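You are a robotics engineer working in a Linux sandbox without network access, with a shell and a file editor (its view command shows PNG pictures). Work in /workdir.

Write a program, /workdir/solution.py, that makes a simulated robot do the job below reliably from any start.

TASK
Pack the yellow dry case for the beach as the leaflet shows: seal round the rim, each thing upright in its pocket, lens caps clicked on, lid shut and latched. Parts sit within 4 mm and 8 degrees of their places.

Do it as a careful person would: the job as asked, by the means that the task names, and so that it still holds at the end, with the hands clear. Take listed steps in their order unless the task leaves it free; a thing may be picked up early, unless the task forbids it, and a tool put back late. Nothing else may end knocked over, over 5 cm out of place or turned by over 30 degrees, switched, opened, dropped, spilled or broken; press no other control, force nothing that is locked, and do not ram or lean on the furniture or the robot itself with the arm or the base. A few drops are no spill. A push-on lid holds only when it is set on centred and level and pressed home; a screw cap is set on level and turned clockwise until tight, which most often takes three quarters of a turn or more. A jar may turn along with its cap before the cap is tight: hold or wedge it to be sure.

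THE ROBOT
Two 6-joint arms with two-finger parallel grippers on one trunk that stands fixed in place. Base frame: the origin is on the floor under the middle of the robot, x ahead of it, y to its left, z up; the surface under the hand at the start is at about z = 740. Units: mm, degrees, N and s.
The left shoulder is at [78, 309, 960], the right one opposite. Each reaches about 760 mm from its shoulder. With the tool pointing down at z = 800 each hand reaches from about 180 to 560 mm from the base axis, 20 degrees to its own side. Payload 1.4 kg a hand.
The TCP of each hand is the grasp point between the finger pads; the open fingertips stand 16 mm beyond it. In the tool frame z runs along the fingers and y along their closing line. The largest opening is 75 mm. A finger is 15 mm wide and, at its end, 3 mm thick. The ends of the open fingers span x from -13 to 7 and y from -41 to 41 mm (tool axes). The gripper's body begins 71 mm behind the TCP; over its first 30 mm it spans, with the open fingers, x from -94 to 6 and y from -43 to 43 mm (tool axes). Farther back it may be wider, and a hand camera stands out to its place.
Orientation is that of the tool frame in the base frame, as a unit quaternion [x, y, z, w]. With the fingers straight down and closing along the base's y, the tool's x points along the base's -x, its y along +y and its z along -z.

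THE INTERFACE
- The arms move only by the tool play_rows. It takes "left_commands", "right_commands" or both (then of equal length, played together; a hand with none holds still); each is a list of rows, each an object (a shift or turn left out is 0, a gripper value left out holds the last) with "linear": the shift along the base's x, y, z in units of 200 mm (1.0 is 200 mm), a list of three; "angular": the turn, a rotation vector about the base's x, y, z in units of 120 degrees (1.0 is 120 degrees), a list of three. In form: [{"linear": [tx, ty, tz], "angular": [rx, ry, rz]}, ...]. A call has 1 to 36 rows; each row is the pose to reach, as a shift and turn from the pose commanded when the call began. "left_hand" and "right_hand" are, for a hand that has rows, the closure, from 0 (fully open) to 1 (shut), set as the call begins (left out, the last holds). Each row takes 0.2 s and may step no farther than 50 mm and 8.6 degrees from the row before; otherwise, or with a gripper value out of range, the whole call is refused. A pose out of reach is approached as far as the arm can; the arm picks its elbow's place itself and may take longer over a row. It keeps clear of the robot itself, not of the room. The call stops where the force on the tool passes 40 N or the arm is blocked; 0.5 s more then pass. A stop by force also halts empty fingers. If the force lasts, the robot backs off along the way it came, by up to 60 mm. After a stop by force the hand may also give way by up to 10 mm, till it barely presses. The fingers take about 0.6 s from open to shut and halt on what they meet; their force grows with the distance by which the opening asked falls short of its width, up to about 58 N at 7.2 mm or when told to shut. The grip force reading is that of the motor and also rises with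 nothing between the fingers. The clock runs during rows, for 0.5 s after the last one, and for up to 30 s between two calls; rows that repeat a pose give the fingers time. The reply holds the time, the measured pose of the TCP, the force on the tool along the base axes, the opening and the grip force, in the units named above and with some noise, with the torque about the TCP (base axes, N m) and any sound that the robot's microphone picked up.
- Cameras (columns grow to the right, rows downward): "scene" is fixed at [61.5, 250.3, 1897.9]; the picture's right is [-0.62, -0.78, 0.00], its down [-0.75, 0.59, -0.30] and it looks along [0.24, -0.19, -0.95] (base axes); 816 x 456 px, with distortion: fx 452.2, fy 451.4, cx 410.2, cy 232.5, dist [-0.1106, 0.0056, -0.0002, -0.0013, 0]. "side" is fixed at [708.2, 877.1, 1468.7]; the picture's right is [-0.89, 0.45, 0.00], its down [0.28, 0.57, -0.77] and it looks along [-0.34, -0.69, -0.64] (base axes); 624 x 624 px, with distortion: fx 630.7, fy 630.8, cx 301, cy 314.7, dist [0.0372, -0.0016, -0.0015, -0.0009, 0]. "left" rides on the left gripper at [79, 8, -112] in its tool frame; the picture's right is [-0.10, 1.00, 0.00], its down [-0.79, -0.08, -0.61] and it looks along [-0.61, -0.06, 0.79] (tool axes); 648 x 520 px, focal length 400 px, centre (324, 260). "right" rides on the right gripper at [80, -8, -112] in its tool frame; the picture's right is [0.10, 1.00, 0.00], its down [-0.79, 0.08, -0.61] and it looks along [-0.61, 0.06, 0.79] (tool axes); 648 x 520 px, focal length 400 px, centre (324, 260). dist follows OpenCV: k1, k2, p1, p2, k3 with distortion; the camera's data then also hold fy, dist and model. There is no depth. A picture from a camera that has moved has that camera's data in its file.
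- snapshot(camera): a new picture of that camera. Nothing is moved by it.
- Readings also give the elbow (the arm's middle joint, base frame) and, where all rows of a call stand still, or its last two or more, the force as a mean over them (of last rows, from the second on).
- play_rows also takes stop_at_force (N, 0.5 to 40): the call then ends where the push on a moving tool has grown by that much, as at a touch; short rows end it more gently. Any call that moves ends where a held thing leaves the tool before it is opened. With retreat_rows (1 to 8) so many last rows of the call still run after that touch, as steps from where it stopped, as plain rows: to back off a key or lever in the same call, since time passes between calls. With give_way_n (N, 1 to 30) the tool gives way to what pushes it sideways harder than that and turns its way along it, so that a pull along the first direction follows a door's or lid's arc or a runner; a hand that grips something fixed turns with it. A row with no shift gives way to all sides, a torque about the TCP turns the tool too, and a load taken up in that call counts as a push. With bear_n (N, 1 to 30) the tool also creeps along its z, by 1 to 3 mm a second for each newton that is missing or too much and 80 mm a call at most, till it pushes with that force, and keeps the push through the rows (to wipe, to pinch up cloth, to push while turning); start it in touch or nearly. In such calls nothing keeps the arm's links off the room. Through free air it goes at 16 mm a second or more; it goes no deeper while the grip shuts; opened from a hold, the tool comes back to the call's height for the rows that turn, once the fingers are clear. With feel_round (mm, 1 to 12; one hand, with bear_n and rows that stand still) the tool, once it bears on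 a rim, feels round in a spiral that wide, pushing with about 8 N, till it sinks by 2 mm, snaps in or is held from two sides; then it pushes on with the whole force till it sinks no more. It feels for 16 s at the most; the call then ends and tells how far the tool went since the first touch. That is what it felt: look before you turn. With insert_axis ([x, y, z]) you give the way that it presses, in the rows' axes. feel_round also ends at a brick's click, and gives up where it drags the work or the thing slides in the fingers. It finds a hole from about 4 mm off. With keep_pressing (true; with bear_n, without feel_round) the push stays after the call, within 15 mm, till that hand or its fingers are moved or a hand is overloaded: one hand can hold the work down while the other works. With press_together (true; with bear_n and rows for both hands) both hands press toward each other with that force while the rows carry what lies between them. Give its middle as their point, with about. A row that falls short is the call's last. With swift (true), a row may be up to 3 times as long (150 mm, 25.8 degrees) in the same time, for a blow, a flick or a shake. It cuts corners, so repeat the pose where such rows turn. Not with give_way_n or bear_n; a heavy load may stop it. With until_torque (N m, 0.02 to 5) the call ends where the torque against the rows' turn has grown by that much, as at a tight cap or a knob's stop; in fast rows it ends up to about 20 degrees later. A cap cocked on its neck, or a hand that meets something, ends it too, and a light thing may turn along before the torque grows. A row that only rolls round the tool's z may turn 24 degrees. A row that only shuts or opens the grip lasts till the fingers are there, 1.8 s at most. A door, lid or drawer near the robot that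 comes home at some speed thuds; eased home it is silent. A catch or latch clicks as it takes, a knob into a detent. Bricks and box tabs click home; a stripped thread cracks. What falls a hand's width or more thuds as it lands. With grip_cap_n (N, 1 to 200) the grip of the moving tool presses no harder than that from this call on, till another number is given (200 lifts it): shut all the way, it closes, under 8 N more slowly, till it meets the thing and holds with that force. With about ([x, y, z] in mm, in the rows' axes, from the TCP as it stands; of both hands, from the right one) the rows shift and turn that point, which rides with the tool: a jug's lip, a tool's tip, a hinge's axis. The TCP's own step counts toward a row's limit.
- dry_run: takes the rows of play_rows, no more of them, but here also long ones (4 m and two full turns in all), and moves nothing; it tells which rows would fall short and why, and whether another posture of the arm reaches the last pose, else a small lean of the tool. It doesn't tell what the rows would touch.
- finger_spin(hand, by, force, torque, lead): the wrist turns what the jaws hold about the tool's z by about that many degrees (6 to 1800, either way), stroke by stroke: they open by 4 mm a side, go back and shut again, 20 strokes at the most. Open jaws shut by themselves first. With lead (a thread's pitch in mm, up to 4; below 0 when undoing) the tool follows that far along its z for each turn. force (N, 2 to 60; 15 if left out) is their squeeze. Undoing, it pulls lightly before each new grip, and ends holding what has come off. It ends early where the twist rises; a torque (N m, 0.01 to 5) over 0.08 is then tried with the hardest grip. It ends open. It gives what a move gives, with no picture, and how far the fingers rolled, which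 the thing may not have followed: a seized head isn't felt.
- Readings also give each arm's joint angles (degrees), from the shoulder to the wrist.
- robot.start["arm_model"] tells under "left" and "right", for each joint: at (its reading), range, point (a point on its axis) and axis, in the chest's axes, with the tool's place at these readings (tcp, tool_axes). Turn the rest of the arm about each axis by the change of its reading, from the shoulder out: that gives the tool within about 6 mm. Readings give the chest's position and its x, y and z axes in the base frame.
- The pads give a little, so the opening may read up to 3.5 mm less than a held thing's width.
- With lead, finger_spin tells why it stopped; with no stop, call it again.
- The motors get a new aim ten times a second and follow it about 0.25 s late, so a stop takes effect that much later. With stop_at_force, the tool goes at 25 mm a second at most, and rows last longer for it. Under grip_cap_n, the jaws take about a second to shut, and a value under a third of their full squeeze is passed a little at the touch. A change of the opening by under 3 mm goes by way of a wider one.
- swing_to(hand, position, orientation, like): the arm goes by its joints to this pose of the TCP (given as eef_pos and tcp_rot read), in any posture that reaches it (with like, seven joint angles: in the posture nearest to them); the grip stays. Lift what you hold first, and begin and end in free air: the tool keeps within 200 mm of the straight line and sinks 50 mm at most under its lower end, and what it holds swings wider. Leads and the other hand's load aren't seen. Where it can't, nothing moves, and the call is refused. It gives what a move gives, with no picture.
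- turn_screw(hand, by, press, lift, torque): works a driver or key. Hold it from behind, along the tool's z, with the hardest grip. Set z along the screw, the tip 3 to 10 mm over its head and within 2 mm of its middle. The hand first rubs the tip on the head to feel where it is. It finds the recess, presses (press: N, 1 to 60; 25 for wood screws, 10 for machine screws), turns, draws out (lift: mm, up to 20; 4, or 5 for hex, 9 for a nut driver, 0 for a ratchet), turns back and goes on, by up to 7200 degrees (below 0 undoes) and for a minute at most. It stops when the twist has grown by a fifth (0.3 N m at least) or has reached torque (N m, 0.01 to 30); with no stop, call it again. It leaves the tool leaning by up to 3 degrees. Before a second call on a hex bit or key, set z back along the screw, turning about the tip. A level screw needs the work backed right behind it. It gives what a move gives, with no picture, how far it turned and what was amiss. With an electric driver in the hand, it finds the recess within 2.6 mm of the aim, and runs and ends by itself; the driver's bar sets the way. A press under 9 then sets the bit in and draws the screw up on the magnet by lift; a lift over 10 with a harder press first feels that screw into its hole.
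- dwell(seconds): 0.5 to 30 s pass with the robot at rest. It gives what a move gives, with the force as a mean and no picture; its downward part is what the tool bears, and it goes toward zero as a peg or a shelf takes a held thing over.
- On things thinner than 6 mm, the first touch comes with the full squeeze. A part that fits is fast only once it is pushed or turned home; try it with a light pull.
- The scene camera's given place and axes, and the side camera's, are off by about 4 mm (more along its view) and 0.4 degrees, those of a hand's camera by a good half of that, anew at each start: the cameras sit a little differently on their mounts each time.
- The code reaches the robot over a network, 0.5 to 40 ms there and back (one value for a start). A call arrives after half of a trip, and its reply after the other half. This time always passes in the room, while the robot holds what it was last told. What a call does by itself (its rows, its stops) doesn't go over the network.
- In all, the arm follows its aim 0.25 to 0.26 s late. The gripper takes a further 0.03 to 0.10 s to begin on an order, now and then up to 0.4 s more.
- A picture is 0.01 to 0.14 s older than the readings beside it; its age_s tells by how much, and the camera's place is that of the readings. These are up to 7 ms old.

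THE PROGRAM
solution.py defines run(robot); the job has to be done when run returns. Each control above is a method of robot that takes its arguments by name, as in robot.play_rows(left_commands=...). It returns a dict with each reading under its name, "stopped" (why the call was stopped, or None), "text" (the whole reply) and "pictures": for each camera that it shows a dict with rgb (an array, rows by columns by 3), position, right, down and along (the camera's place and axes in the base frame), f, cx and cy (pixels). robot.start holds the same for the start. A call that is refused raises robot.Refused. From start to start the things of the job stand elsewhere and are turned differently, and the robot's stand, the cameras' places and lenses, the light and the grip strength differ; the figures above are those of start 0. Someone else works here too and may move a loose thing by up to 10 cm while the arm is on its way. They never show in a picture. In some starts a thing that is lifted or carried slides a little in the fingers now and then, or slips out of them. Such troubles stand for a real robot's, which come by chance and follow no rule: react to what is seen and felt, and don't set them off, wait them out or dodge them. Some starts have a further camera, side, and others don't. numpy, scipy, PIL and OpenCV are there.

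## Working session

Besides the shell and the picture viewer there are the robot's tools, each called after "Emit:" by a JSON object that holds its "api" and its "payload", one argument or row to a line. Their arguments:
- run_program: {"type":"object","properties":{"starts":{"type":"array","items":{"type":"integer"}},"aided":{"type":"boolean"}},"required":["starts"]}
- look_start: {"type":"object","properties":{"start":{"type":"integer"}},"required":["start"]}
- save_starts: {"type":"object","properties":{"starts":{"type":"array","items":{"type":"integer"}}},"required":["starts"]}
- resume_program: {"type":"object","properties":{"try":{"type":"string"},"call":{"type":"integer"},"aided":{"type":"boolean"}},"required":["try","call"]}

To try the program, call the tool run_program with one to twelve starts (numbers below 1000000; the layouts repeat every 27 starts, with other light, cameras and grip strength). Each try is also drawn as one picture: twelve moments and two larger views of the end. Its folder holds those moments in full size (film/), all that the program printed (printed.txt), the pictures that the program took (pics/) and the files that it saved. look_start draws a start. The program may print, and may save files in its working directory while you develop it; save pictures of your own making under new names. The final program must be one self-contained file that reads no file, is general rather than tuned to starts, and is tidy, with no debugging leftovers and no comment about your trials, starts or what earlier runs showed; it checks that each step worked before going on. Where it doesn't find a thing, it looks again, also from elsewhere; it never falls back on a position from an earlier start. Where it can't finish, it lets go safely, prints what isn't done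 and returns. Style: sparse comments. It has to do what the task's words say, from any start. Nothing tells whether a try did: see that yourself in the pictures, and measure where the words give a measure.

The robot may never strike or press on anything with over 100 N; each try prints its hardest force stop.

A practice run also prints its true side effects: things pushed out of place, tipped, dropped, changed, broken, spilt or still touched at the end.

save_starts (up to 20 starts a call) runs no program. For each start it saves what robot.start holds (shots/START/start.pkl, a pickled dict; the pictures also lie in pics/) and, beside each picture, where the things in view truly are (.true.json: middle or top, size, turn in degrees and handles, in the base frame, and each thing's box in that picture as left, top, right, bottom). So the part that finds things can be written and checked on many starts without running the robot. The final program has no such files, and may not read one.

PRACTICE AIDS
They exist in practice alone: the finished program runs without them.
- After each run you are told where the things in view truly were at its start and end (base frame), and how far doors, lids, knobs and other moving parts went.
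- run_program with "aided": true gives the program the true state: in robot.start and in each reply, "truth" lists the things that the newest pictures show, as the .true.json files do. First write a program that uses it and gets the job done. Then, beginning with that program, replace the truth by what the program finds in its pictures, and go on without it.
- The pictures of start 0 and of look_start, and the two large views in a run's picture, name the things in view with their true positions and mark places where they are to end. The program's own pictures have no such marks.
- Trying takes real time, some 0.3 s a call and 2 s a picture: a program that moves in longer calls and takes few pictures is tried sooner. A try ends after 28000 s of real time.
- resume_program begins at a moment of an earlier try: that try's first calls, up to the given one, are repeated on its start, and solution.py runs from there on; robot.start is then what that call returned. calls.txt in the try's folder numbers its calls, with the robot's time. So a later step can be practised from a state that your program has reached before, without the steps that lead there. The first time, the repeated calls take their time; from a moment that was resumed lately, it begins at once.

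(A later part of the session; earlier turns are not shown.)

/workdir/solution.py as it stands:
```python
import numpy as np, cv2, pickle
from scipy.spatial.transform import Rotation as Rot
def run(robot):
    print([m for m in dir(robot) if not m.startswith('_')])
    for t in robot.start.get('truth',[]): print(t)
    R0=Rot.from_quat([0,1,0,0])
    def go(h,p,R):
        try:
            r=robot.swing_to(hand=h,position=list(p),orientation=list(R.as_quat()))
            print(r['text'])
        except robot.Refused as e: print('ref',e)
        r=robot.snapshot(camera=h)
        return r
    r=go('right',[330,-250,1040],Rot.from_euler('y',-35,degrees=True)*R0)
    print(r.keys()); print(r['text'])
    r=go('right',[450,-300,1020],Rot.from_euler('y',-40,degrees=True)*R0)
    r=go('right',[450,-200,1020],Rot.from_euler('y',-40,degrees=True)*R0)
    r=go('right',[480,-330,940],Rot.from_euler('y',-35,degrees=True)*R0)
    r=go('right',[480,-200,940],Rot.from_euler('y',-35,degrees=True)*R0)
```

Emit:
{"api": "run_program", "payload": {
  "starts": [0],
  "aided": true
}}

```text
start 0: the program ran to its end; ended at 5 s after 10 calls; force stops 0; side effects: none; picture: runs/003_start0/film.png
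truly, at the start (base frame, mm): dry case middle [398.0, 46.0, 766.0], turned -91.0 degrees; wide lens middle [245.0, 548.0, 767.0], turned 92.0 degrees; macro lens middle [226.0, 334.0, 771.0], turned 72.0 degrees; spare phone middle [454.0, -234.0, 779.0], turned -86.0 degrees; camera card middle [402.0, -197.0, 762.0], turned -86.0 degrees; camera card middle [408.0, -277.0, 762.0], turned -86.0 degrees; orange power bank middle [305.0, -352.0, 769.0], turned -176.0 degrees; spare battery middle [236.0, -144.0, 766.0], turned -131.0 degrees; spare battery middle [314.0, -295.0, 766.0], turned -33.0 degrees; spare battery middle [235.0, -210.0, 766.0], turned -91.0 degrees; pocket card reader middle [337.0, -180.0, 763.0], turned -18.0 degrees; silica gel canister middle [253.0, -292.0, 763.0], turned 80.0 degrees; case seal middle [451.0, 449.0, 746.0], turned -96.0 degrees; large lens cap middle [207.0, 452.0, 746.0], turned -17.0 degrees; small lens cap middle [212.0, 246.0, 746.0], turned 169.0 degrees; right dry case latch middle [271.0, -19.0, 769.0], turned to 65.0 degrees (shut 0.0, open 65.0)
truly, at the end (base frame, mm): dry case middle [398.0, 46.0, 766.0], turned -91.0 degrees; wide lens middle [245.0, 548.0, 767.0], turned 92.0 degrees; macro lens middle [226.0, 334.0, 771.0], turned 72.0 degrees; spare phone middle [454.0, -234.0, 779.0], turned -86.0 degrees; camera card middle [402.0, -197.0, 762.0], turned -86.0 degrees; camera card middle [408.0, -277.0, 762.0], turned -86.0 degrees; orange power bank middle [305.0, -352.0, 769.0], turned -176.0 degrees; spare battery middle [236.0, -144.0, 766.0], turned -131.0 degrees; spare battery middle [314.0, -295.0, 766.0], turned -33.0 degrees; spare battery middle [235.0, -210.0, 766.0], turned -91.0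 degrees; pocket card reader middle [337.0, -180.0, 763.0], turned -18.0 degrees; silica gel canister middle [253.0, -292.0, 763.0], turned 80.0 degrees; case seal middle [451.0, 449.0, 746.0], turned -96.0 degrees; large lens cap middle [207.0, 452.0, 746.0], turned -17.0 degrees; small lens cap middle [212.0, 246.0, 746.0], turned 169.0 degrees; leaflet middle [645.0, -243.0, 873.0], turned -94.0 degrees
truly, parts that move: right dry case latch turns from 0 (shut) to 65 (open) degrees: 65 at the start, 65 to 65 on the way, 65 at the end
3]
left_elbow: [99.0, 320.2, 1223.0]
right_eef_pos: [449.0, -299.5, 1020.3]
right_tcp_rot: [0.0, 0.94, 0.0, 0.342]
right_wrist_force: [1.9, 0.1, 1.9]
right_torque: [0.03, 0.11, -0.05]
right_grip_width: 75.0
right_grip_force: 0.1
right_joint angles: [0.1, -0.8, 0.0, 102.6, 38.2, 90.0, 0.1]
right_elbow: [76.0, -299.9, 1224.1]
chest position: [-0.1, -0.0, 960.1]
chest axes: [[1.0, 0.0, 0.0], [0.0, 1.0, 0.0], [0.0, 0.0, 1.0]]
t: 3.0
left_eef_pos: [277.3, 437.3, 1010.4]
left_tcp_rot: [-0.001, 1.0, 0.004, 0.0]
left_wrist_force: [-0.2, 0.0, 0.2]
left_torque: [0.0, -0.02, 0.05]
left_grip_width: 75.0
left_grip_force: 0.1
left_joint angles: [-27.4, 5.2, 0.0, 92.3, 82.3, 90.4, -27.3]
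left_elbow: [99.0, 320.2, 1223.0]
right_eef_pos: [450.9, -200.0, 1020.3]
right_tcp_rot: [-0.001, 0.939, 0.001, 0.343]
right_wrist_force: [-3.6, -2.0, -3.1]
right_torque: [0.01, -0.06, 0.09]
right_grip_width: 75.0
right_grip_force: 0.0
right_joint angles: [17.4, 3.1, 0.0, 98.4, 39.8, 101.0, 13.4]
right_elbow: [93.0, -289.9, 1223.9]
chest position: [-0.1, -0.0, 960.1]
chest axes: [[1.0, 0.0, 0.0], [0.0, 1.0, 0.0], [0.0, 0.0, 1.0]]
t: 4.0
left_eef_pos: [277.5, 437.0, 1010.4]
left_tcp_rot: [-0.001, 1.0, 0.004, 0.0]
left_wrist_force: [-0.9, 0.2, -1.1]
left_torque: [0.03, 0.04, -0.02]
left_grip_width: 75.0
left_grip_force: 0.0
left_joint angles: [-27.4, 5.2, 0.0, 92.3, 82.3, 90.4, -27.3]
left_elbow: [99.0, 320.2, 1223.0]
right_eef_pos: [480.2, -329.8, 940.9]
right_tcp_rot: [0.0, 0.953, -0.002, 0.302]
right_wrist_force: [3.1, 0.3, 2.0]
right_torque: [-0.02, 0.11, -0.06]
right_grip_width: 75.0
right_grip_force: 0.1
right_joint angles: [-4.7, 11.6, 0.0, 104.9, 28.4, 87.5, -3.9]
right_elbow: [132.8, -305.9, 1218.9]
chest position: [-0.1, -0.0, 960.1]
chest axes: [[1.0, -0.0001, 0.0], [0.0001, 1.0, 0.0], [0.0, 0.0, 1.0]]
t: 5.0
left_eef_pos: [277.3, 437.2, 1010.4]
left_tcp_rot: [-0.001, 1.0, 0.004, 0.0]
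left_wrist_force: [-0.4, 0.0, -0.1]
left_torque: [0.0, 0.0, -0.02]
left_grip_width: 75.0
left_grip_force: 0.1
left_joint angles: [-27.4, 5.2, 0.0, 92.3, 82.3, 90.4, -27.3]
left_elbow: [99.0, 320.2, 1223.0]
right_eef_pos: [481.0, -200.4, 940.3]
right_tcp_rot: [-0.001, 0.954, 0.002, 0.301]
right_wrist_force: [-3.8, -2.1, -1.7]
right_torque: [0.06, -0.05, 0.08]
right_grip_width: 75.0
right_grip_force: 0.1
right_joint angles: [15.3, 14.6, 0.0, 101.2, 30.1, 98.4, 12.5]
right_elbow: [142.9, -276.9, 1216.1]
chest position: [-0.1, -0.0, 960.1]
chest axes: [[1.0, 0.0, 0.0], [0.0, 1.0, 0.0], [0.0, 0.0, 1.0]]
```

```bash
cd /workdir; ls -R runs/003_start0 | head -60; head -c 600 runs/003_start0/printed.txt; grep -n dict_keys -A3 runs/003_start0/printed.txt | cut -c1-500; cat runs/003_start0/calls.txt | cut -c1-200
```

```text
runs/003_start0:
calls.txt
film
film.png
pics
printed.txt
solution.py

runs/003_start0/film:
00_0s.png
01_0s.png
02_0s.png
03_0s.png
04_0s.png
05_0s.png
06_5s.png
07_5s.png
08_5s.png
09_5s.png
10_5s.png
11_5s.png

runs/003_start0/pics:
000_left.json
000_left.png
000_right.json
000_right.png
000_scene.json
000_scene.png
000_side.json
000_side.png
002_right.json
002_right.png
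004_right.json
004_right.png
006_right.json
006_right.png
008_right.json
008_right.png
010_right.json
010_right.png
['Refused', 'start']
{'name': 'dry case', 'centre': [398.0, 46.0, 766.0], 'size': [274.0, 211.0, 53.0], 'yaw': -91.0, 'tilt': 0, 'foot_top_z': [740.0, 792.0]}
{'name': 'wide lens', 'centre': [245.0, 548.0, 767.0], 'size': [55.0, 55.0, 54.0], 'yaw': 92.0, 'tilt': 0, 'foot_top_z': [740.0, 794.0]}
{'name': 'macro lens', 'centre': [226.0, 334.0, 771.0], 'size': [47.0, 47.0, 62.0], 'yaw': 72.0, 'tilt': 0, 'foot_top_z': [740.0, 802.0]}
{'name': 'spare phone', 'centre': [454.0, -234.0, 779.0], 'size': [132.0, 9.0, 66.0], 'yaw': -86.0, 'tilt': 0, 'foot_top_z': [746.0, 812.0]}
{'name': 'camera card', '37:dict_keys(['stopped', 'text', 'taken', 'truth', 'pictures'])
38-taken
39-t: 2.1
40-left_eef_pos: [277.4, 437.2, 1010.4]
1 1.1 s swing_to
2 1.1 s snapshot
3 2.1 s swing_to
4 2.1 s snapshot
5 3.0 s swing_to
6 3.0 s snapshot
7 4.0 s swing_to
8 4.0 s snapshot
9 5.0 s swing_to
10 5.0 s snapshot
```

```bash
cd /workdir; python3 -c "
import cv2,numpy as np
ims=[cv2.imread(f'runs/003_start0/pics/{i:03d}_right.png')[::-1,::-1] for i in (4,6,8,10)]
cv2.imwrite('pics/m.png',np.vstack([np.hstack(ims[:2]),np.hstack(ims[2:])]))"
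```

```text
(no output)
```

View /workdir/pics/m.png

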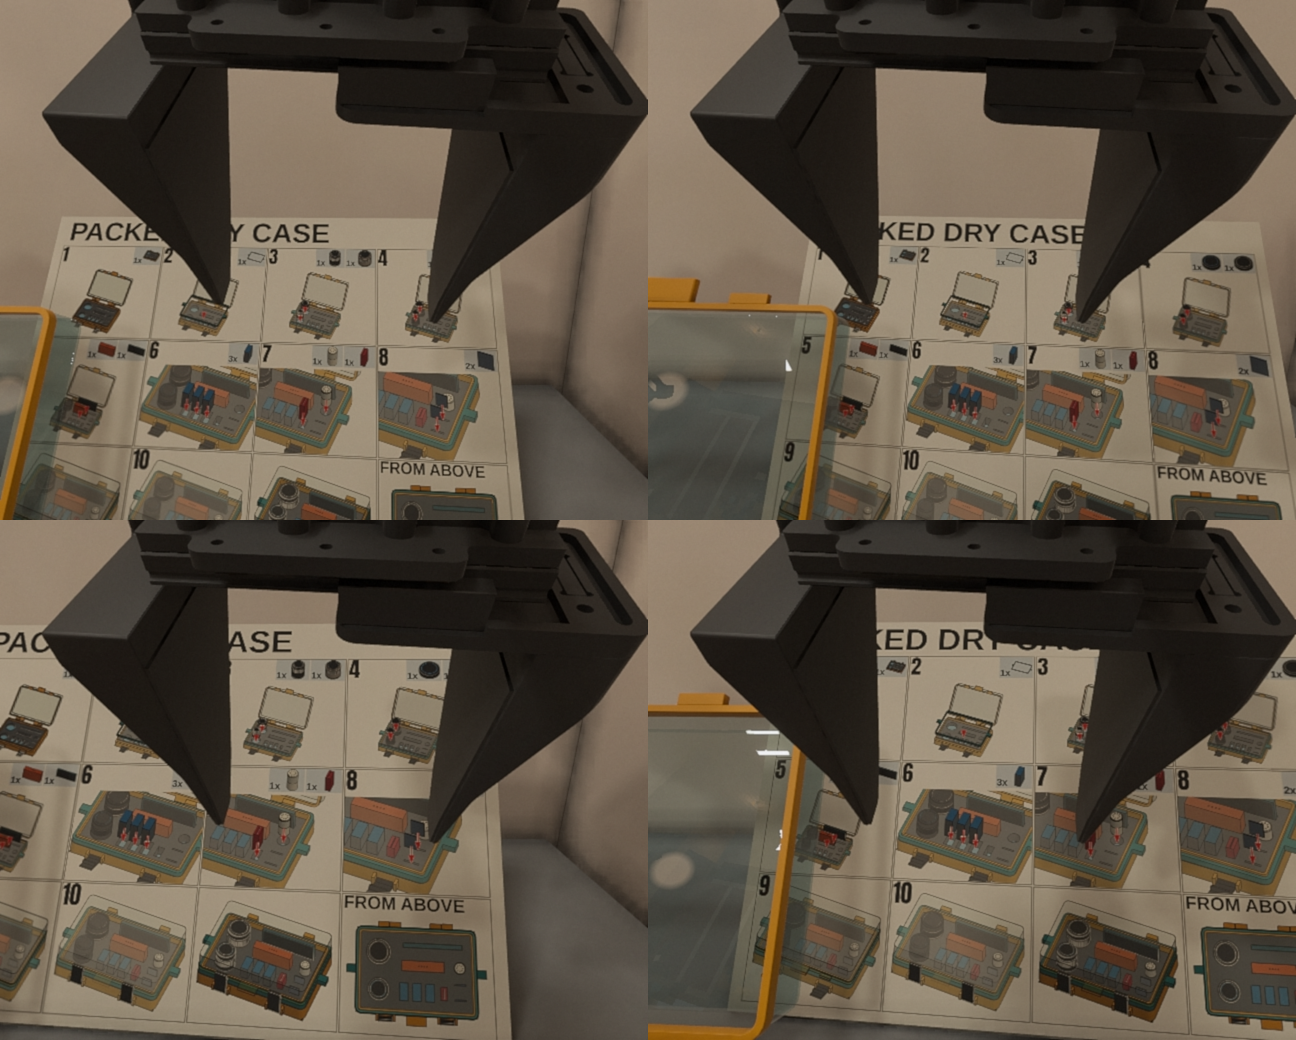

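```bash
mkdir -p /workdir/dev && cd /workdir && cat > dev/kin0.py <<'E'
import numpy as np, cv2, pickle, time
from scipy.spatial.transform import Rotation as Rot
RAD=np.pi/180
def rot(axis,deg):
    v=np.zeros(3); v['xyz'.index(axis)]=deg*RAD
    return Rot.from_rotvec(v).as_matrix()
def pose(p=(0,0,0),R=None):
    T=np.eye(4); T[:3,3]=p
    if R is not None: T[:3,:3]=R
    return T
inv=np.linalg.inv
DOWN=np.diag([-1.,1,-1])
def tool(yaw,tilt=0,roll=0): return rot('z',yaw)@rot('y',-tilt)@rot('x',roll)@DOWN
def fk(model,q):
    T=pose(model['tcp'],np.array(model['tool_axes']).T)
    for i in range(6,-1,-1):
        a=np.array(model['axis'][i]);
        if not a.any(): continue
        R=Rot.from_rotvec(a/np.linalg.norm(a)*(q[i]-model['at'][i])*RAD).as_matrix(); p=np.array(model['point'][i])
        T=pose(p-R@p,R)@T
    return pose((0,0,960))@T
def ik(hand,T):
    s=1 if hand=='right' else -1
    R=T[:3,:3]; W=T[:3,3]+R@[-44,0,-166.5]-[60,-300*s,960]
    az=np.arctan2(W[1],W[0]); Rl=rot('z',-az/RAD)@R; z=Rl[:,2]
    pit=np.arctan2(z[0],z[2])%(2*np.pi); side=np.arcsin(np.clip(z[1],-1,1))
    r=np.hypot(W[0],W[1])-20-73.8*np.sin(pit); h=W[2]-73.8*np.cos(pit)
    c=(r*r+h*h-264**2-252.24**2)/(2*264*252.24)
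    if abs(c)>1: return None
    e=np.arccos(c); q2=np.arctan2(r,h)-np.arctan2(252.24*np.sin(e),264+252.24*np.cos(e))
    q3=e/RAD+13.76; q4=pit/RAD-q2/RAD-q3
    x0=np.array([np.cos(pit),0,-np.sin(pit)])
    q6=np.arctan2(np.cross(x0,Rl[:,0])@z,x0@Rl[:,0])/RAD
    return np.array([s*az/RAD,q2/RAD,0,q3,q4,90-s*side/RAD,s*q6])
def readT(r,h): return pose(r[h+'_eef_pos'],Rot.from_quat(r[h+'_tcp_rot']).as_matrix())
def camT(p): return pose(p['position'],np.array([p['right'],p['down'],p['along']]).T)
def lookpose(target,dist,yaw,tilt,row=130):
    R=tool(yaw,tilt); a=np.arctan2(.61,.79)+np.arctan((row-260)/400.)
    d=R@[-np.sin(a),0,np.cos(a)]
    return pose(np.array(target)-d*dist-R@[80,0,-112],R)
E
cat > t.py <<'E'
exec(open('dev/kin0.py').read())
np.set_printoptions(precision=2,suppress=True,linewidth=150)
for s in (0,5):
  st=pickle.load(open(f'shots/{s}/start.pkl','rb'))
  for h in ('left','right'):
    m=st['arm_model'][h]
    print(ik(h,readT(st,h)),st[h+'_joint angles'])
    q=np.array([20,30,0,70,40,60,50.]); print(ik(h,fk(m,q)))
    print((inv(readT(st,h))@camT(st['pictures'][h]))[:3].round(4).tolist())
E
python3 t.py
cat dev/kin0.py > solution.py; cat >> solution.py <<'E'
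def run(robot):
    log=[]
    def go(h,T,cam=None):
        try:
            r=robot.swing_to(hand=h,position=list(T[:3,3]),orientation=list(Rot.from_matrix(T[:3,:3]).as_quat()))
            if r['stopped']: print(r['stopped'])
        except robot.Refused as e: print('ref',T[:3,3].round(),ik(h,T),str(e)[:100]); return
        if cam!=0:
            r=robot.snapshot(camera=cam or h); log.append(r)
    go('right',pose((400,-100,1000),tool(30,0)),0)
    go('right',lookpose((398,46,780),260,30,0,120))
    go('right',lookpose((340,-60,780),170,30,0,150))
    go('right',lookpose((280,-19,770),190,80,10,190))
    go('right',lookpose((280,-19,770),190,10,30,190))
    go('right',pose((350,-200,950),tool(0,0)),0)
    go('right',lookpose((410,-237,760),230,4,10,190))
    go('right',pose((350,-200,980),tool(0,0)),0)
    go('right',lookpose((600,-330,800),170,0,35,210))
    go('right',pose((350,-200,1000),tool(0,0)),0)
    go('left',lookpose((398,46,780),260,-50,0,120))
    go('left',lookpose((400,150,780),180,-80,20,190))
    go('left',pose((300,300,950),tool(0,0)),0)
    go('left',lookpose((435,305,750),175,10,20,190))
    go('left',pose((300,300,900),tool(0,0)),0)
    go('left',lookpose((212,246,750),175,-60,0,190))
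    go('left',pose((260,300,900),tool(0,0)),0)
    go('left',lookpose((226,334,790),190,0,0,190))
    go('left',lookpose((207,452,750),230,40,0,190))
    go('left',lookpose((245,548,780),190,50,10,190))
    go('left',pose((300,200,1050),tool(-60,30)),0)
    L=lookpose((300,-100,1050),300,-90,60,140); go('left',L,0)
    for y in (0,45,90,135):
        go('right',pose((300,-100,950),tool(y,0)),'left')
    go('right',pose((300,-100,950),tool(-70,0)),'left')
    pickle.dump(log,open('log.pkl','wb'))
E
```

```text
[-27.47   5.11   0.    92.33  82.34  90.41 -27.36] [-27.4, 5.2, 0.0, 92.3, 82.3, 90.4, -27.3]
[19.99 30.    0.   70.   40.   59.99 49.99]
[[-0.097, -0.7875, -0.6086, 79.3862], [0.9952, -0.0773, -0.0585, 7.4498], [-0.0009, -0.6114, 0.7913, -111.3446]]
[24.8   5.09  0.   96.01 78.76 89.69 24.57] [24.8, 5.1, 0.0, 96.0, 78.8, 89.7, 24.7]
[19.99 30.02  0.   69.98 40.01 59.99 49.99]
[[0.0967, -0.7872, -0.609, 79.6328], [0.9953, 0.0765, 0.0592, -7.7082], [-0.0, -0.6118, 0.791, -112.2492]]
[-33.24   4.31   0.    96.9   78.64  90.45 -33.12] [-33.2, 4.4, 0.0, 96.9, 78.6, 90.4, -33.1]
[19.99 30.    0.   70.   40.   59.99 49.99]
[[-0.0968, -0.7872, -0.6091, 79.6081], [0.9952, -0.0763, -0.0596, 7.8501], [0.0005, -0.612, 0.7909, -111.2824]]
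[-33.42   4.77   0.    94.55  80.78  90.48 -33.88] [-33.4, 4.8, 0.0, 94.6, 80.8, 90.5, -33.9]
[19.97 30.03  0.   69.96 40.02 59.98 49.98]
[[0.0985, -0.7874, -0.6085, 79.339], [0.9951, 0.0775, 0.0608, -8.1423], [-0.0007, -0.6115, 0.7912, -112.0775]]
```

Emit:
{"api": "run_program", "payload": {
  "starts": [0],
  "aided": true
}}

```text
start 0: the program ran to its end; ended at 27 s after 43 calls; force stops 0; side effects: none; picture: runs/004_start0/film.png
truly, at the start (base frame, mm): dry case middle [398.0, 46.0, 766.0], turned -91.0 degrees; wide lens middle [245.0, 548.0, 767.0], turned 92.0 degrees; macro lens middle [226.0, 334.0, 771.0], turned 72.0 degrees; spare phone middle [454.0, -234.0, 779.0], turned -86.0 degrees; camera card middle [402.0, -197.0, 762.0], turned -86.0 degrees; camera card middle [408.0, -277.0, 762.0], turned -86.0 degrees; orange power bank middle [305.0, -352.0, 769.0], turned -176.0 degrees; spare battery middle [236.0, -144.0, 766.0], turned -131.0 degrees; spare battery middle [314.0, -295.0, 766.0], turned -33.0 degrees; spare battery middle [235.0, -210.0, 766.0], turned -91.0 degrees; pocket card reader middle [337.0, -180.0, 763.0], turned -18.0 degrees; silica gel canister middle [253.0, -292.0, 763.0], turned 80.0 degrees; case seal middle [451.0, 449.0, 746.0], turned -96.0 degrees; large lens cap middle [207.0, 452.0, 746.0], turned -17.0 degrees; small lens cap middle [212.0, 246.0, 746.0], turned 169.0 degrees; right dry case latch middle [271.0, -19.0, 769.0], turned to 65.0 degrees (shut 0.0, open 65.0)
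truly, at the end (base frame, mm): dry case middle [398.0, 46.0, 766.0], turned -91.0 degrees; wide lens middle [245.0, 548.0, 767.0], turned 92.0 degrees; macro lens middle [226.0, 334.0, 771.0], turned 72.0 degrees; spare phone middle [454.0, -234.0, 779.0], turned -86.0 degrees; camera card middle [402.0, -197.0, 762.0], turned -86.0 degrees; camera card middle [408.0, -277.0, 762.0], turned -86.0 degrees; orange power bank middle [305.0, -352.0, 769.0], turned -176.0 degrees; spare battery middle [236.0, -144.0, 766.0], turned -131.0 degrees; spare battery middle [314.0, -295.0, 766.0], turned -33.0 degrees; spare battery middle [235.0, -210.0, 766.0], turned -91.0 degrees; pocket card reader middle [337.0, -180.0, 763.0], turned -18.0 degrees; silica gel canister middle [253.0, -292.0, 763.0], turned 80.0 degrees; case seal middle [451.0, 449.0, 746.0], turned -96.0 degrees; large lens cap middle [207.0, 452.0, 746.0], turned -17.0 degrees; small lens cap middle [212.0, 246.0, 746.0], turned 169.0 degrees; right dry case latch middle [271.0, -19.0, 769.0], turned to 65.0 degrees (shut 0.0, open 65.0)
truly, parts that move: right dry case latch turns from 0 (shut) to 65 (open) degrees: 65 at the start, 65 to 65 on the way, 65 at the end; dry case lid turns from 0 (shut) to 122 (open) degrees: 122 at the start, 122 to 122 on the way, 122 at the end; left dry case latch turns from 0 (shut) to 65 (open) degrees: 65 at the start, 65 to 65 on the way, 65 at the end
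ref [ 400. -100. 1000.] [30.41882746 43.80178439  0.         39.11233069 97.08588492 90.
  0.41882746] it found no way there; nothing moved
ref [396.  45. 915.] None it found no way there; nothing moved
ref [211. 247. 793.] [ 27.66438514   2.26394053   0.         150.58247867  27.1535808
  90.         -32.33561486] it found no way there; nothing moved
```

```bash
cd /workdir; ls runs/004_start0; cat > mont.py <<'E'
import cv2,numpy as np
def mont(ims,cols,out='pics/m.png',scale=1,labels=None):
    ims=[np.ascontiguousarray(i) for i in ims]
    if scale!=1: ims=[cv2.resize(i,None,fx=scale,fy=scale,interpolation=cv2.INTER_AREA if scale<1 else cv2.INTER_CUBIC) for i in ims]
    h=max(i.shape[0] for i in ims); w=max(i.shape[1] for i in ims)
    M=np.zeros((h*((len(ims)+cols-1)//cols),w*cols,3),np.uint8)
    for k,i in enumerate(ims):
        y,x=k//cols*h,k%cols*w; M[y:y+i.shape[0],x:x+i.shape[1]]=i
        cv2.putText(M,str(labels[k] if labels is not None else k),(x+4,y+18),0,.6,(0,255,0),2)
    cv2.imwrite(out,M[:,:,::-1])
def gam(i,g=.6): return (255*(i/255.)**g).astype(np.uint8)
E
python3 -c "
from mont import *;import pickle
L=pickle.load(open('runs/004_start0/log.pkl','rb'));print(len(L))
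ims=[gam(list(r['pictures'].values())[0]['rgb'][::-1,::-1]) for r in L]
mont(ims[:6],3);mont(ims[6:12],3,'pics/m2.png');mont(ims[12:],3,'pics/m3.png')"
```

```text
calls.txt
film
film.png
log.pkl
pics
printed.txt
solution.py
16
```

View /workdir/pics/m.png

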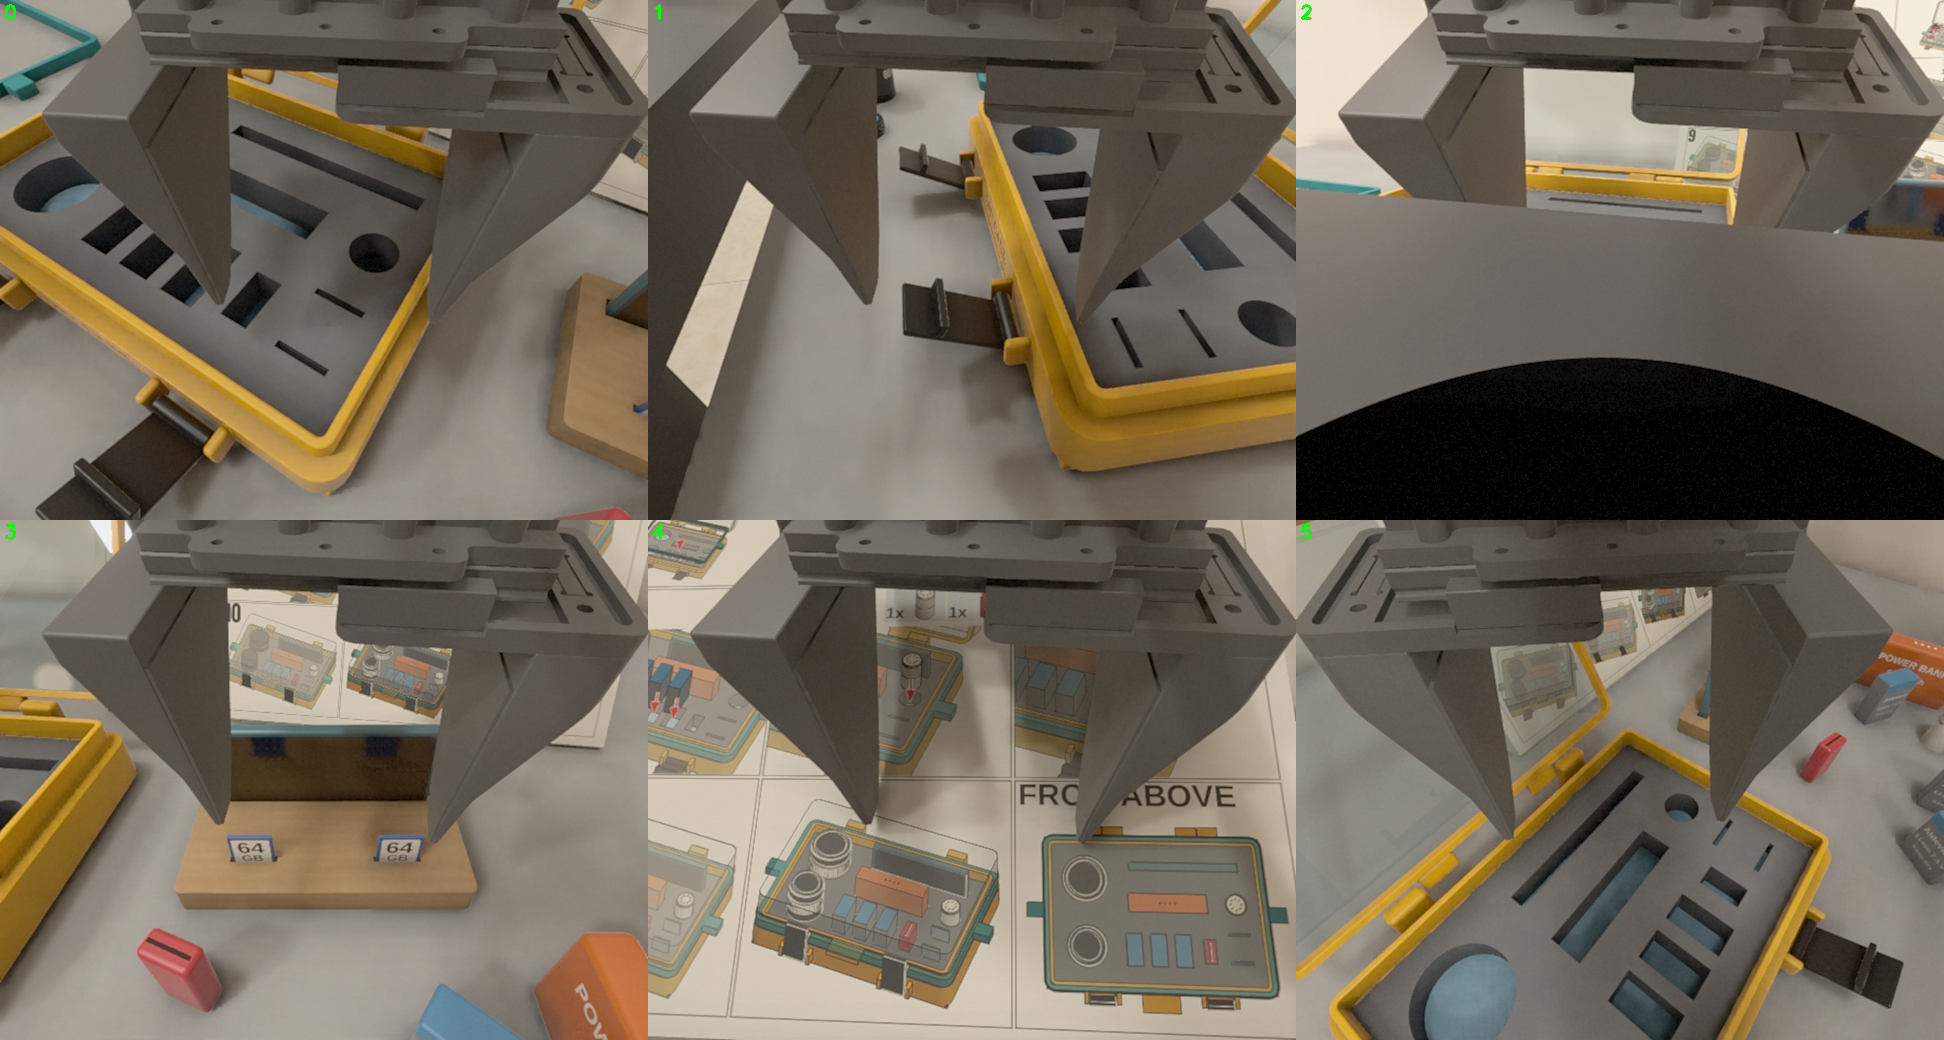

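View /workdir/pics/m2.png

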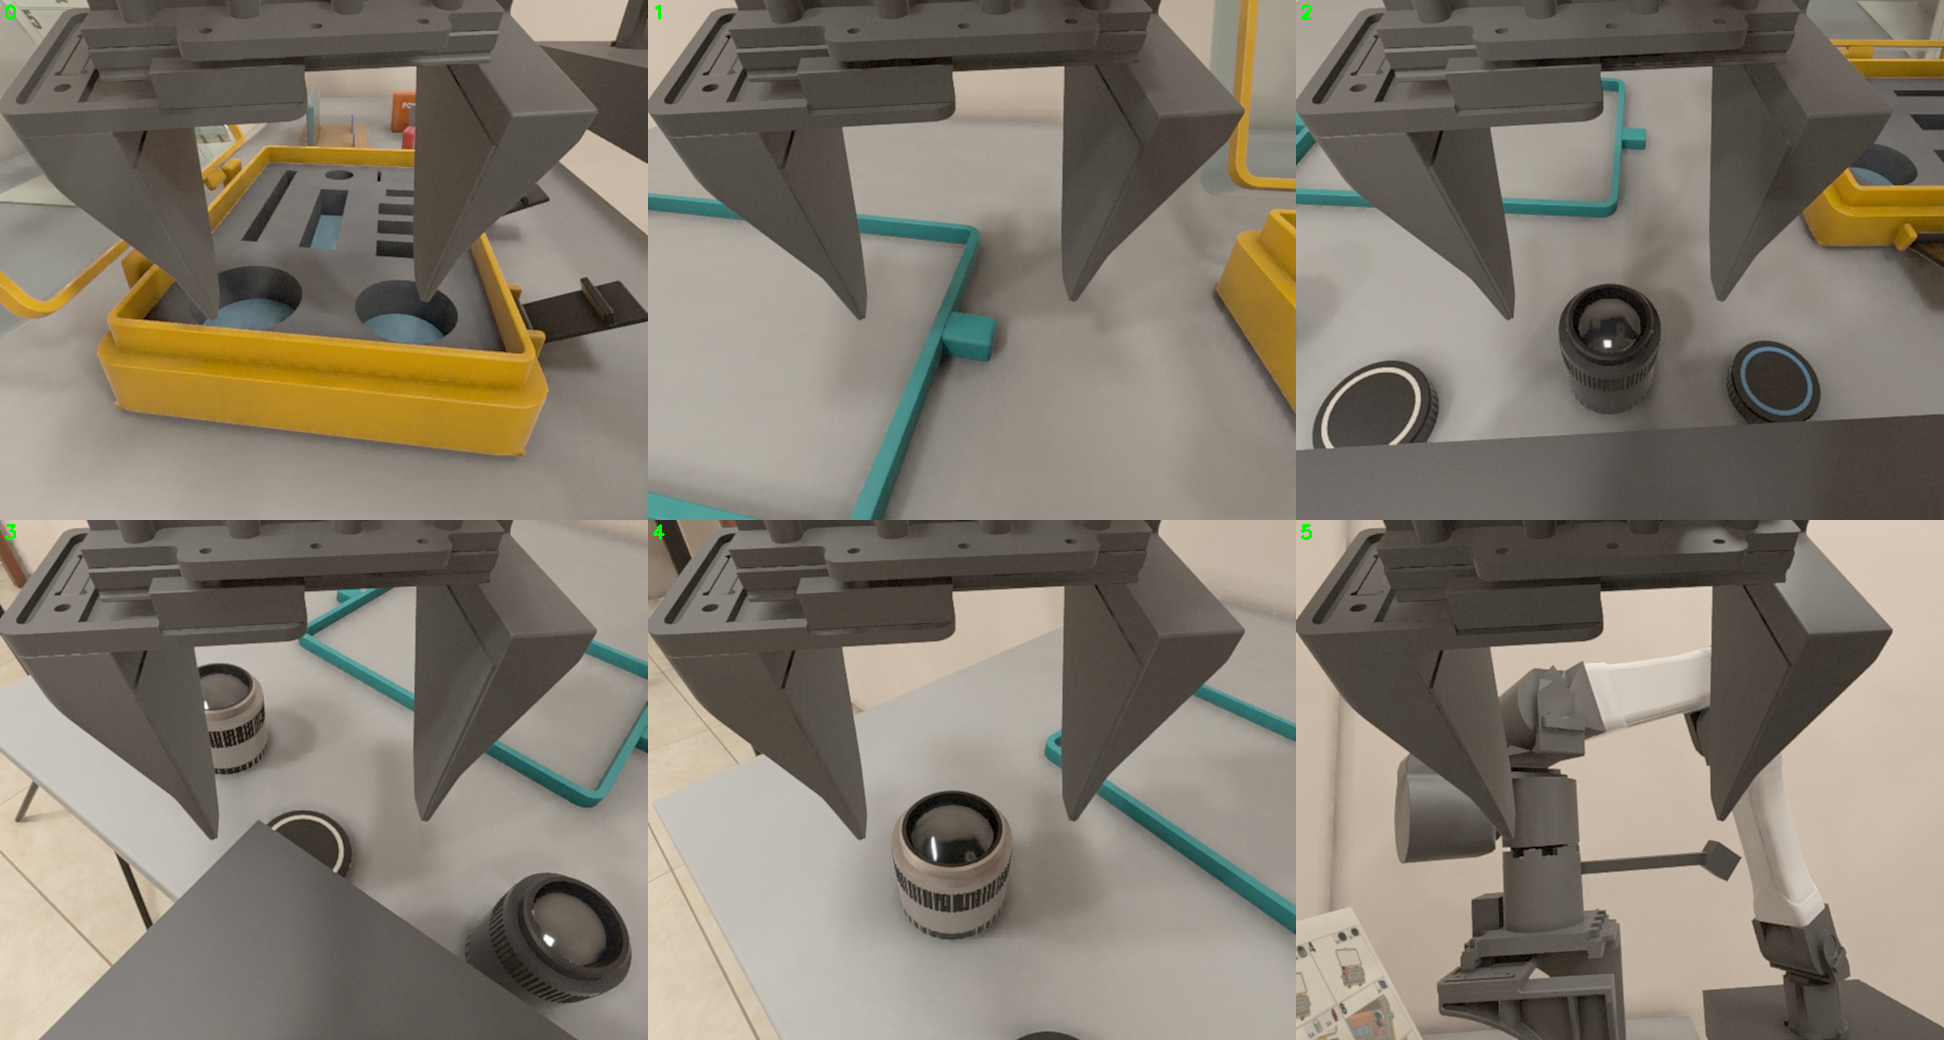

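View /workdir/pics/m3.png

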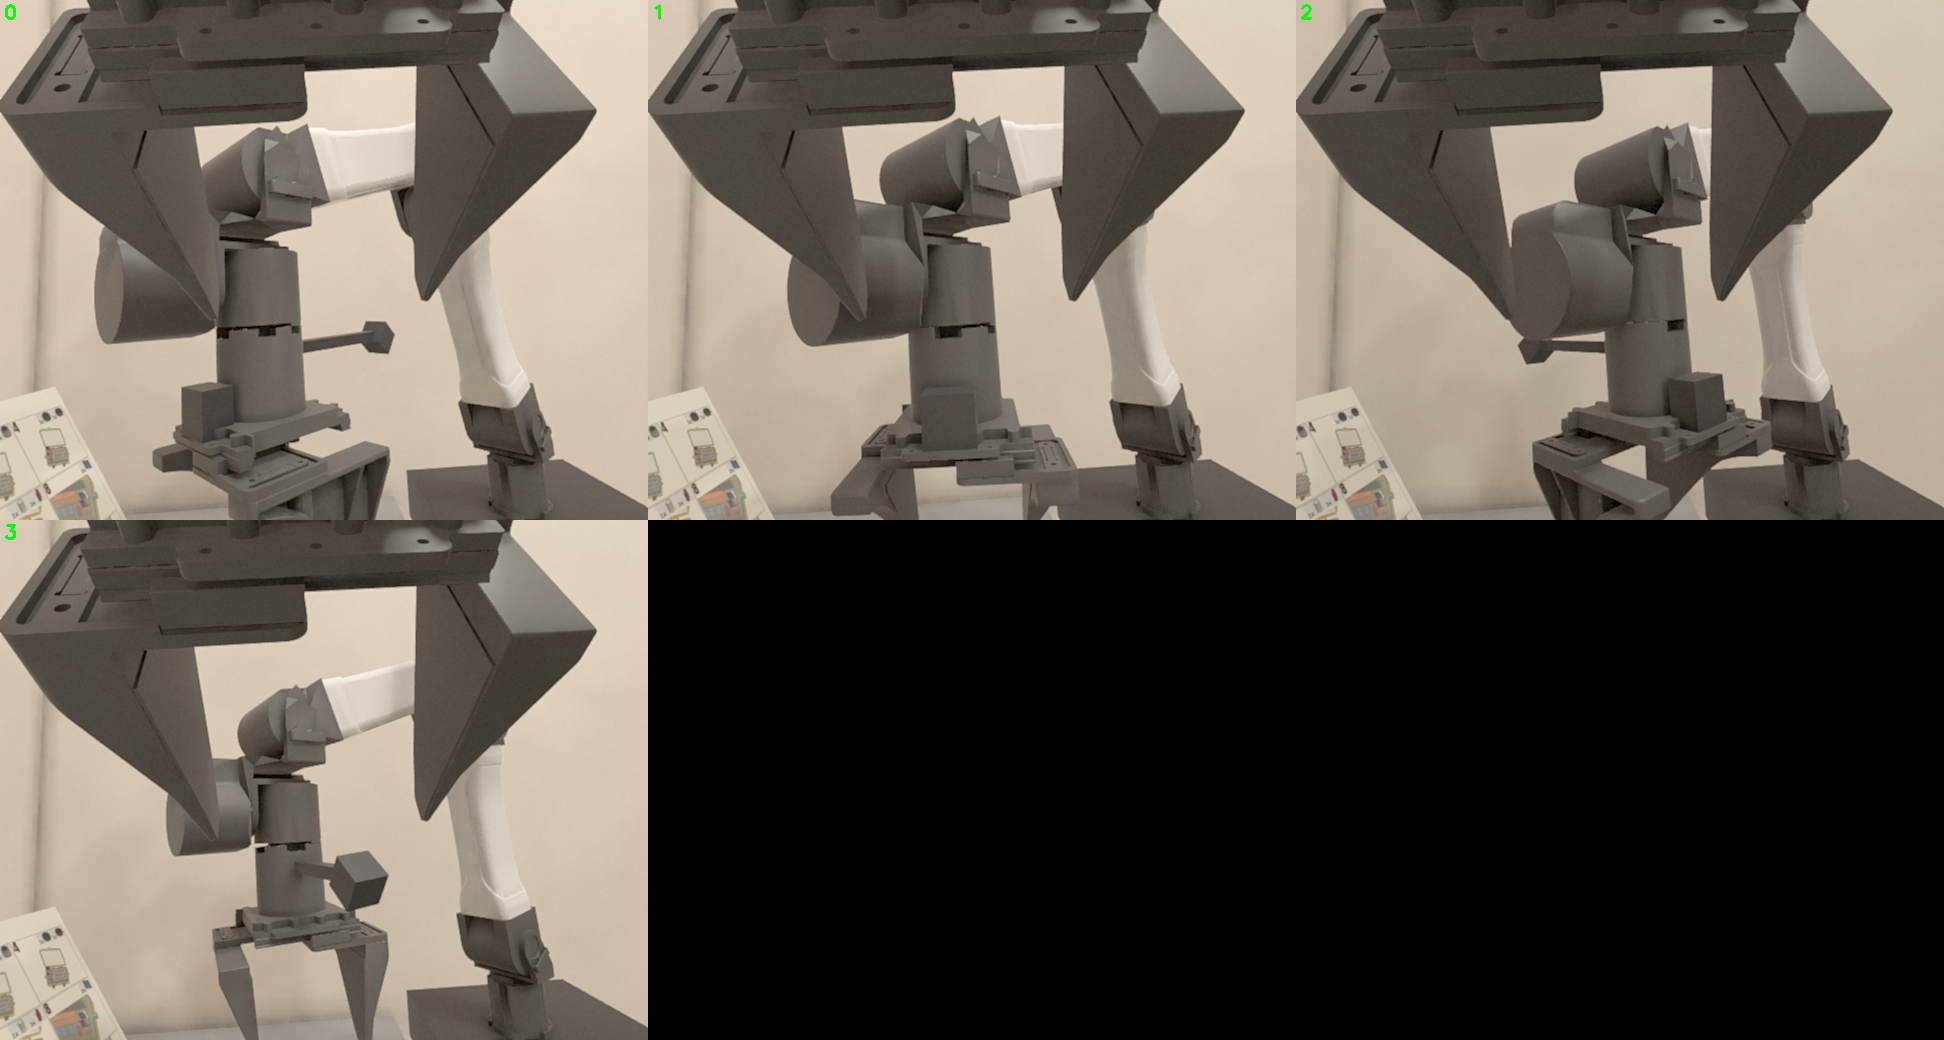

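```bash
cd /workdir; cat > t.py <<'E'
exec(open('dev/kin0.py').read())
from mont import *
L=pickle.load(open('runs/004_start0/log.pkl','rb'))
P=[list(r['pictures'].values())[0] for r in L]
im=gam(P[4]['rgb'][::-1,::-1])
src=np.float32([[1043-648,834-520],[1263-648,839-520],[1282-648,1001-520],[1043-648,993-520]])
S=3
dst=np.float32([[-137,-93],[137,-93],[137,93],[-137,93]])*S+[160*S,120*S]
o=cv2.warpPerspective(im,cv2.getPerspectiveTransform(src,dst.astype('f4')),(320*S,240*S),flags=cv2.INTER_CUBIC)
for x in range(-160,160,20):
    cv2.line(o,((x+160)*S,0),((x+160)*S,8),(255,0,0));cv2.putText(o,str(x),((x+160)*S-10,20),0,.35,(255,0,0))
for y in range(-120,120,20):
    cv2.line(o,(0,(120-y)*S),(8,(120-y)*S),(255,0,0));cv2.putText(o,str(y),(10,(120-y)*S+3),0,.35,(255,0,0))
mont([o],1)
E
python3 t.py
```

```text
(no output)
```

View /workdir/pics/m.png

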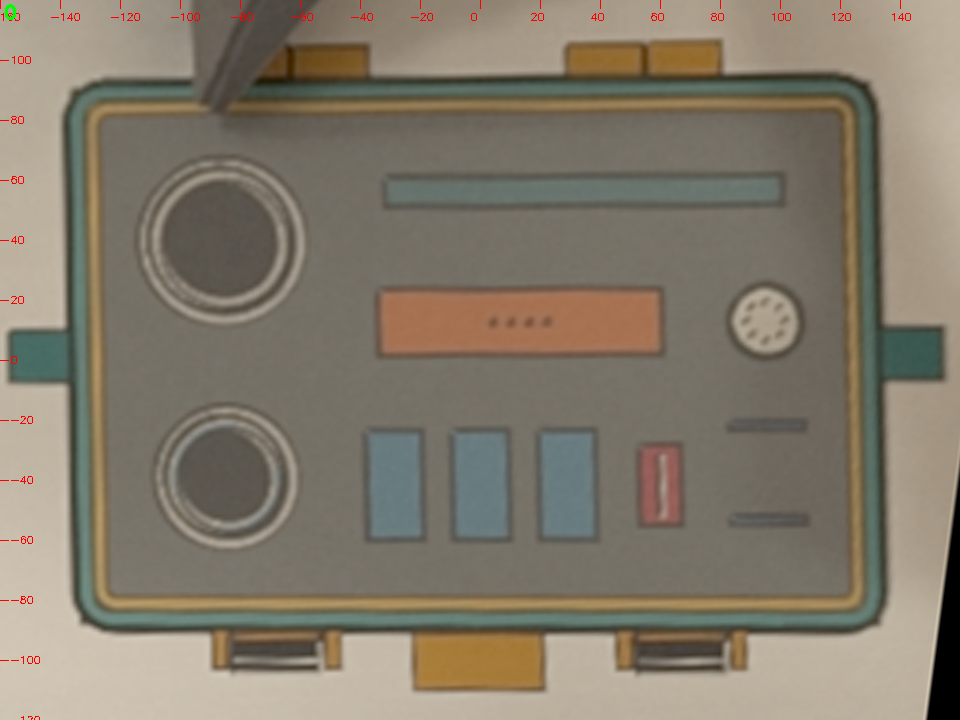

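```bash
cd /workdir; cat > dev/mv0.py <<'E'
LO=np.array([-148,-88,0,18,-88,2,-118.]);HI=np.array([173,118,0,175,88,178,118.])
def okq(q,m=3):
    return q is not None and all((q>=LO+m)[[0,1,3,4,5,6]]) and all((q<=HI-m)[[0,1,3,4,5,6]])
class X:
    def __init__(s,robot):
        s.r=robot; s.last=robot.start; s.cmd={h:readT(robot.start,h) for h in ('left','right')}; s.log=[]; s.m=robot.start['arm_model']
    def rows(s,h,Ts,grip=None,**kw):
        C=s.cmd[h]
        rows=[dict(linear=list((T[:3,3]-C[:3,3])/200),angular=list(Rot.from_matrix(T[:3,:3]@C[:3,:3].T).as_rotvec()/RAD/120)) for T in Ts]
        a={h+'_commands':rows}
        if grip is not None: a[h+'_hand']=1-grip/75
        r=s.r.play_rows(**a,**kw); s.last=r; s.cmd[h]=Ts[-1].copy()
        s.log.append(dict(r,kind='rows',hand=h,cmd=Ts[-1].copy(),kw=kw,pictures=list(r.get('pictures',{}))))
        if r['stopped']: print(r['stopped']); s.cmd[h]=readT(r,h)
        return r
    def joint(s,h,T,grip=None):
        a,b=ik(h,s.cmd[h]),ik(h,T)
        for n in range(1,36):
            Ts=[fk(s.m[h],a+(b-a)*k/n) for k in range(1,n)]+[T]
            P=[s.cmd[h]]+Ts
            if all(np.linalg.norm(u[:3,3]-v[:3,3])<40 and Rot.from_matrix(u[:3,:3]@v[:3,:3].T).magnitude()<8*RAD for u,v in zip(P,Ts)): break
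        return s.rows(h,Ts+[T],grip)
    def line(s,h,T,step=20,grip=None,hold=1,**kw):
        C=s.cmd[h]; v=Rot.from_matrix(T[:3,:3]@C[:3,:3].T).as_rotvec(); d=T[:3,3]-C[:3,3]
        n=int(max(np.linalg.norm(d)/step,np.linalg.norm(v)/RAD/6))+1
        return s.rows(h,[pose(C[:3,3]+d*k/n,Rot.from_rotvec(v*k/n).as_matrix()@C[:3,:3]) for k in range(1,n+1)]+[T]*hold,grip,**kw)
    def snap(s,c,tag=''):
        r=s.r.snapshot(camera=c); s.log.append(dict(s.last,kind='pic',cam=c,tag=tag,pic=r['pictures'][c],pictures=None,truth=r.get('truth'))); return r['pictures'][c]
    def save(s): pickle.dump(dict(start=s.r.start,log=s.log),open('log.pkl','wb'))
E
cat > dev/e1.py <<'E'
def run(robot):
    x=X(robot); rng=np.random.default_rng(1)
    c=[t for t in robot.start['truth'] if t['name']=='dry case'][0]
    C=pose(c['centre'][:2]+[740],rot('z',c['yaw']))
    park={'left':pose((300,450,1020),tool(30,30)),'right':pose((300,-400,1020),tool(-20,30))}
    for h in park: x.joint(h,park[h])
    x.snap('scene')
    for h in park:
        s=1 if h=='left' else -1
        n=0
        while n<24:
            p=(C@[rng.uniform(-170,170),rng.uniform(-130,30),rng.uniform(85,190),1])[:3]
            az=np.arctan2(p[1]-300*s,p[0]-60)/RAD
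            T=pose(p,tool(az+rng.uniform(-105,105),rng.uniform(-15,30),rng.uniform(-15,15)))
            cam=T@[80,0,-112,1]
            if not okq(ik(h,T),5) or cam[0]<210 or cam[2]<900 or (inv(C)@cam)[1]>90: continue
            v=inv(T@inv(readT(robot.start,h))@camT(robot.start['pictures'][h]))@C@[0,0,40,1]
            u=v[:2]/v[2]*400+[324,260]
            if not(180<u[0]<470 and 40<u[1]<230): continue
            if n==0: x.joint(h,pose(p*[1,1,0]+[-40,0,960],tool(az,25)))
            x.joint(h,T); x.snap(h,'case'); n+=1
        x.joint(h,pose(p*[1,1,0]+[-40,0,960],tool(az,25)))
        x.joint(h,park[h])
    if GR:
      for h in park:
        x.joint(h,pose((450,300 if h=='left' else -300,1250),tool(0,75)))
        for g in (75,60,45,30,15,0):
            x.rows(h,[x.cmd[h]]*4,g); x.snap(h,'sil')
      x.joint('right',pose((340,-180,950),tool(0,0)),75)
      x.joint('left',lookpose((360,-180,1000),330,-90,55,170),75)
      for y,g in ((0,75),(-45,75),(-85,75),(-85,0),(0,0),(90,0),(90,75)):
        x.joint('right',pose((340,-180,950),tool(y,0)),g); x.rows('right',[x.cmd['right']]*3); x.snap('left','other')
    x.save()
GR=1
E
cat dev/kin0.py dev/mv0.py dev/e1.py > solution.py
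```

```text
(no output)
```

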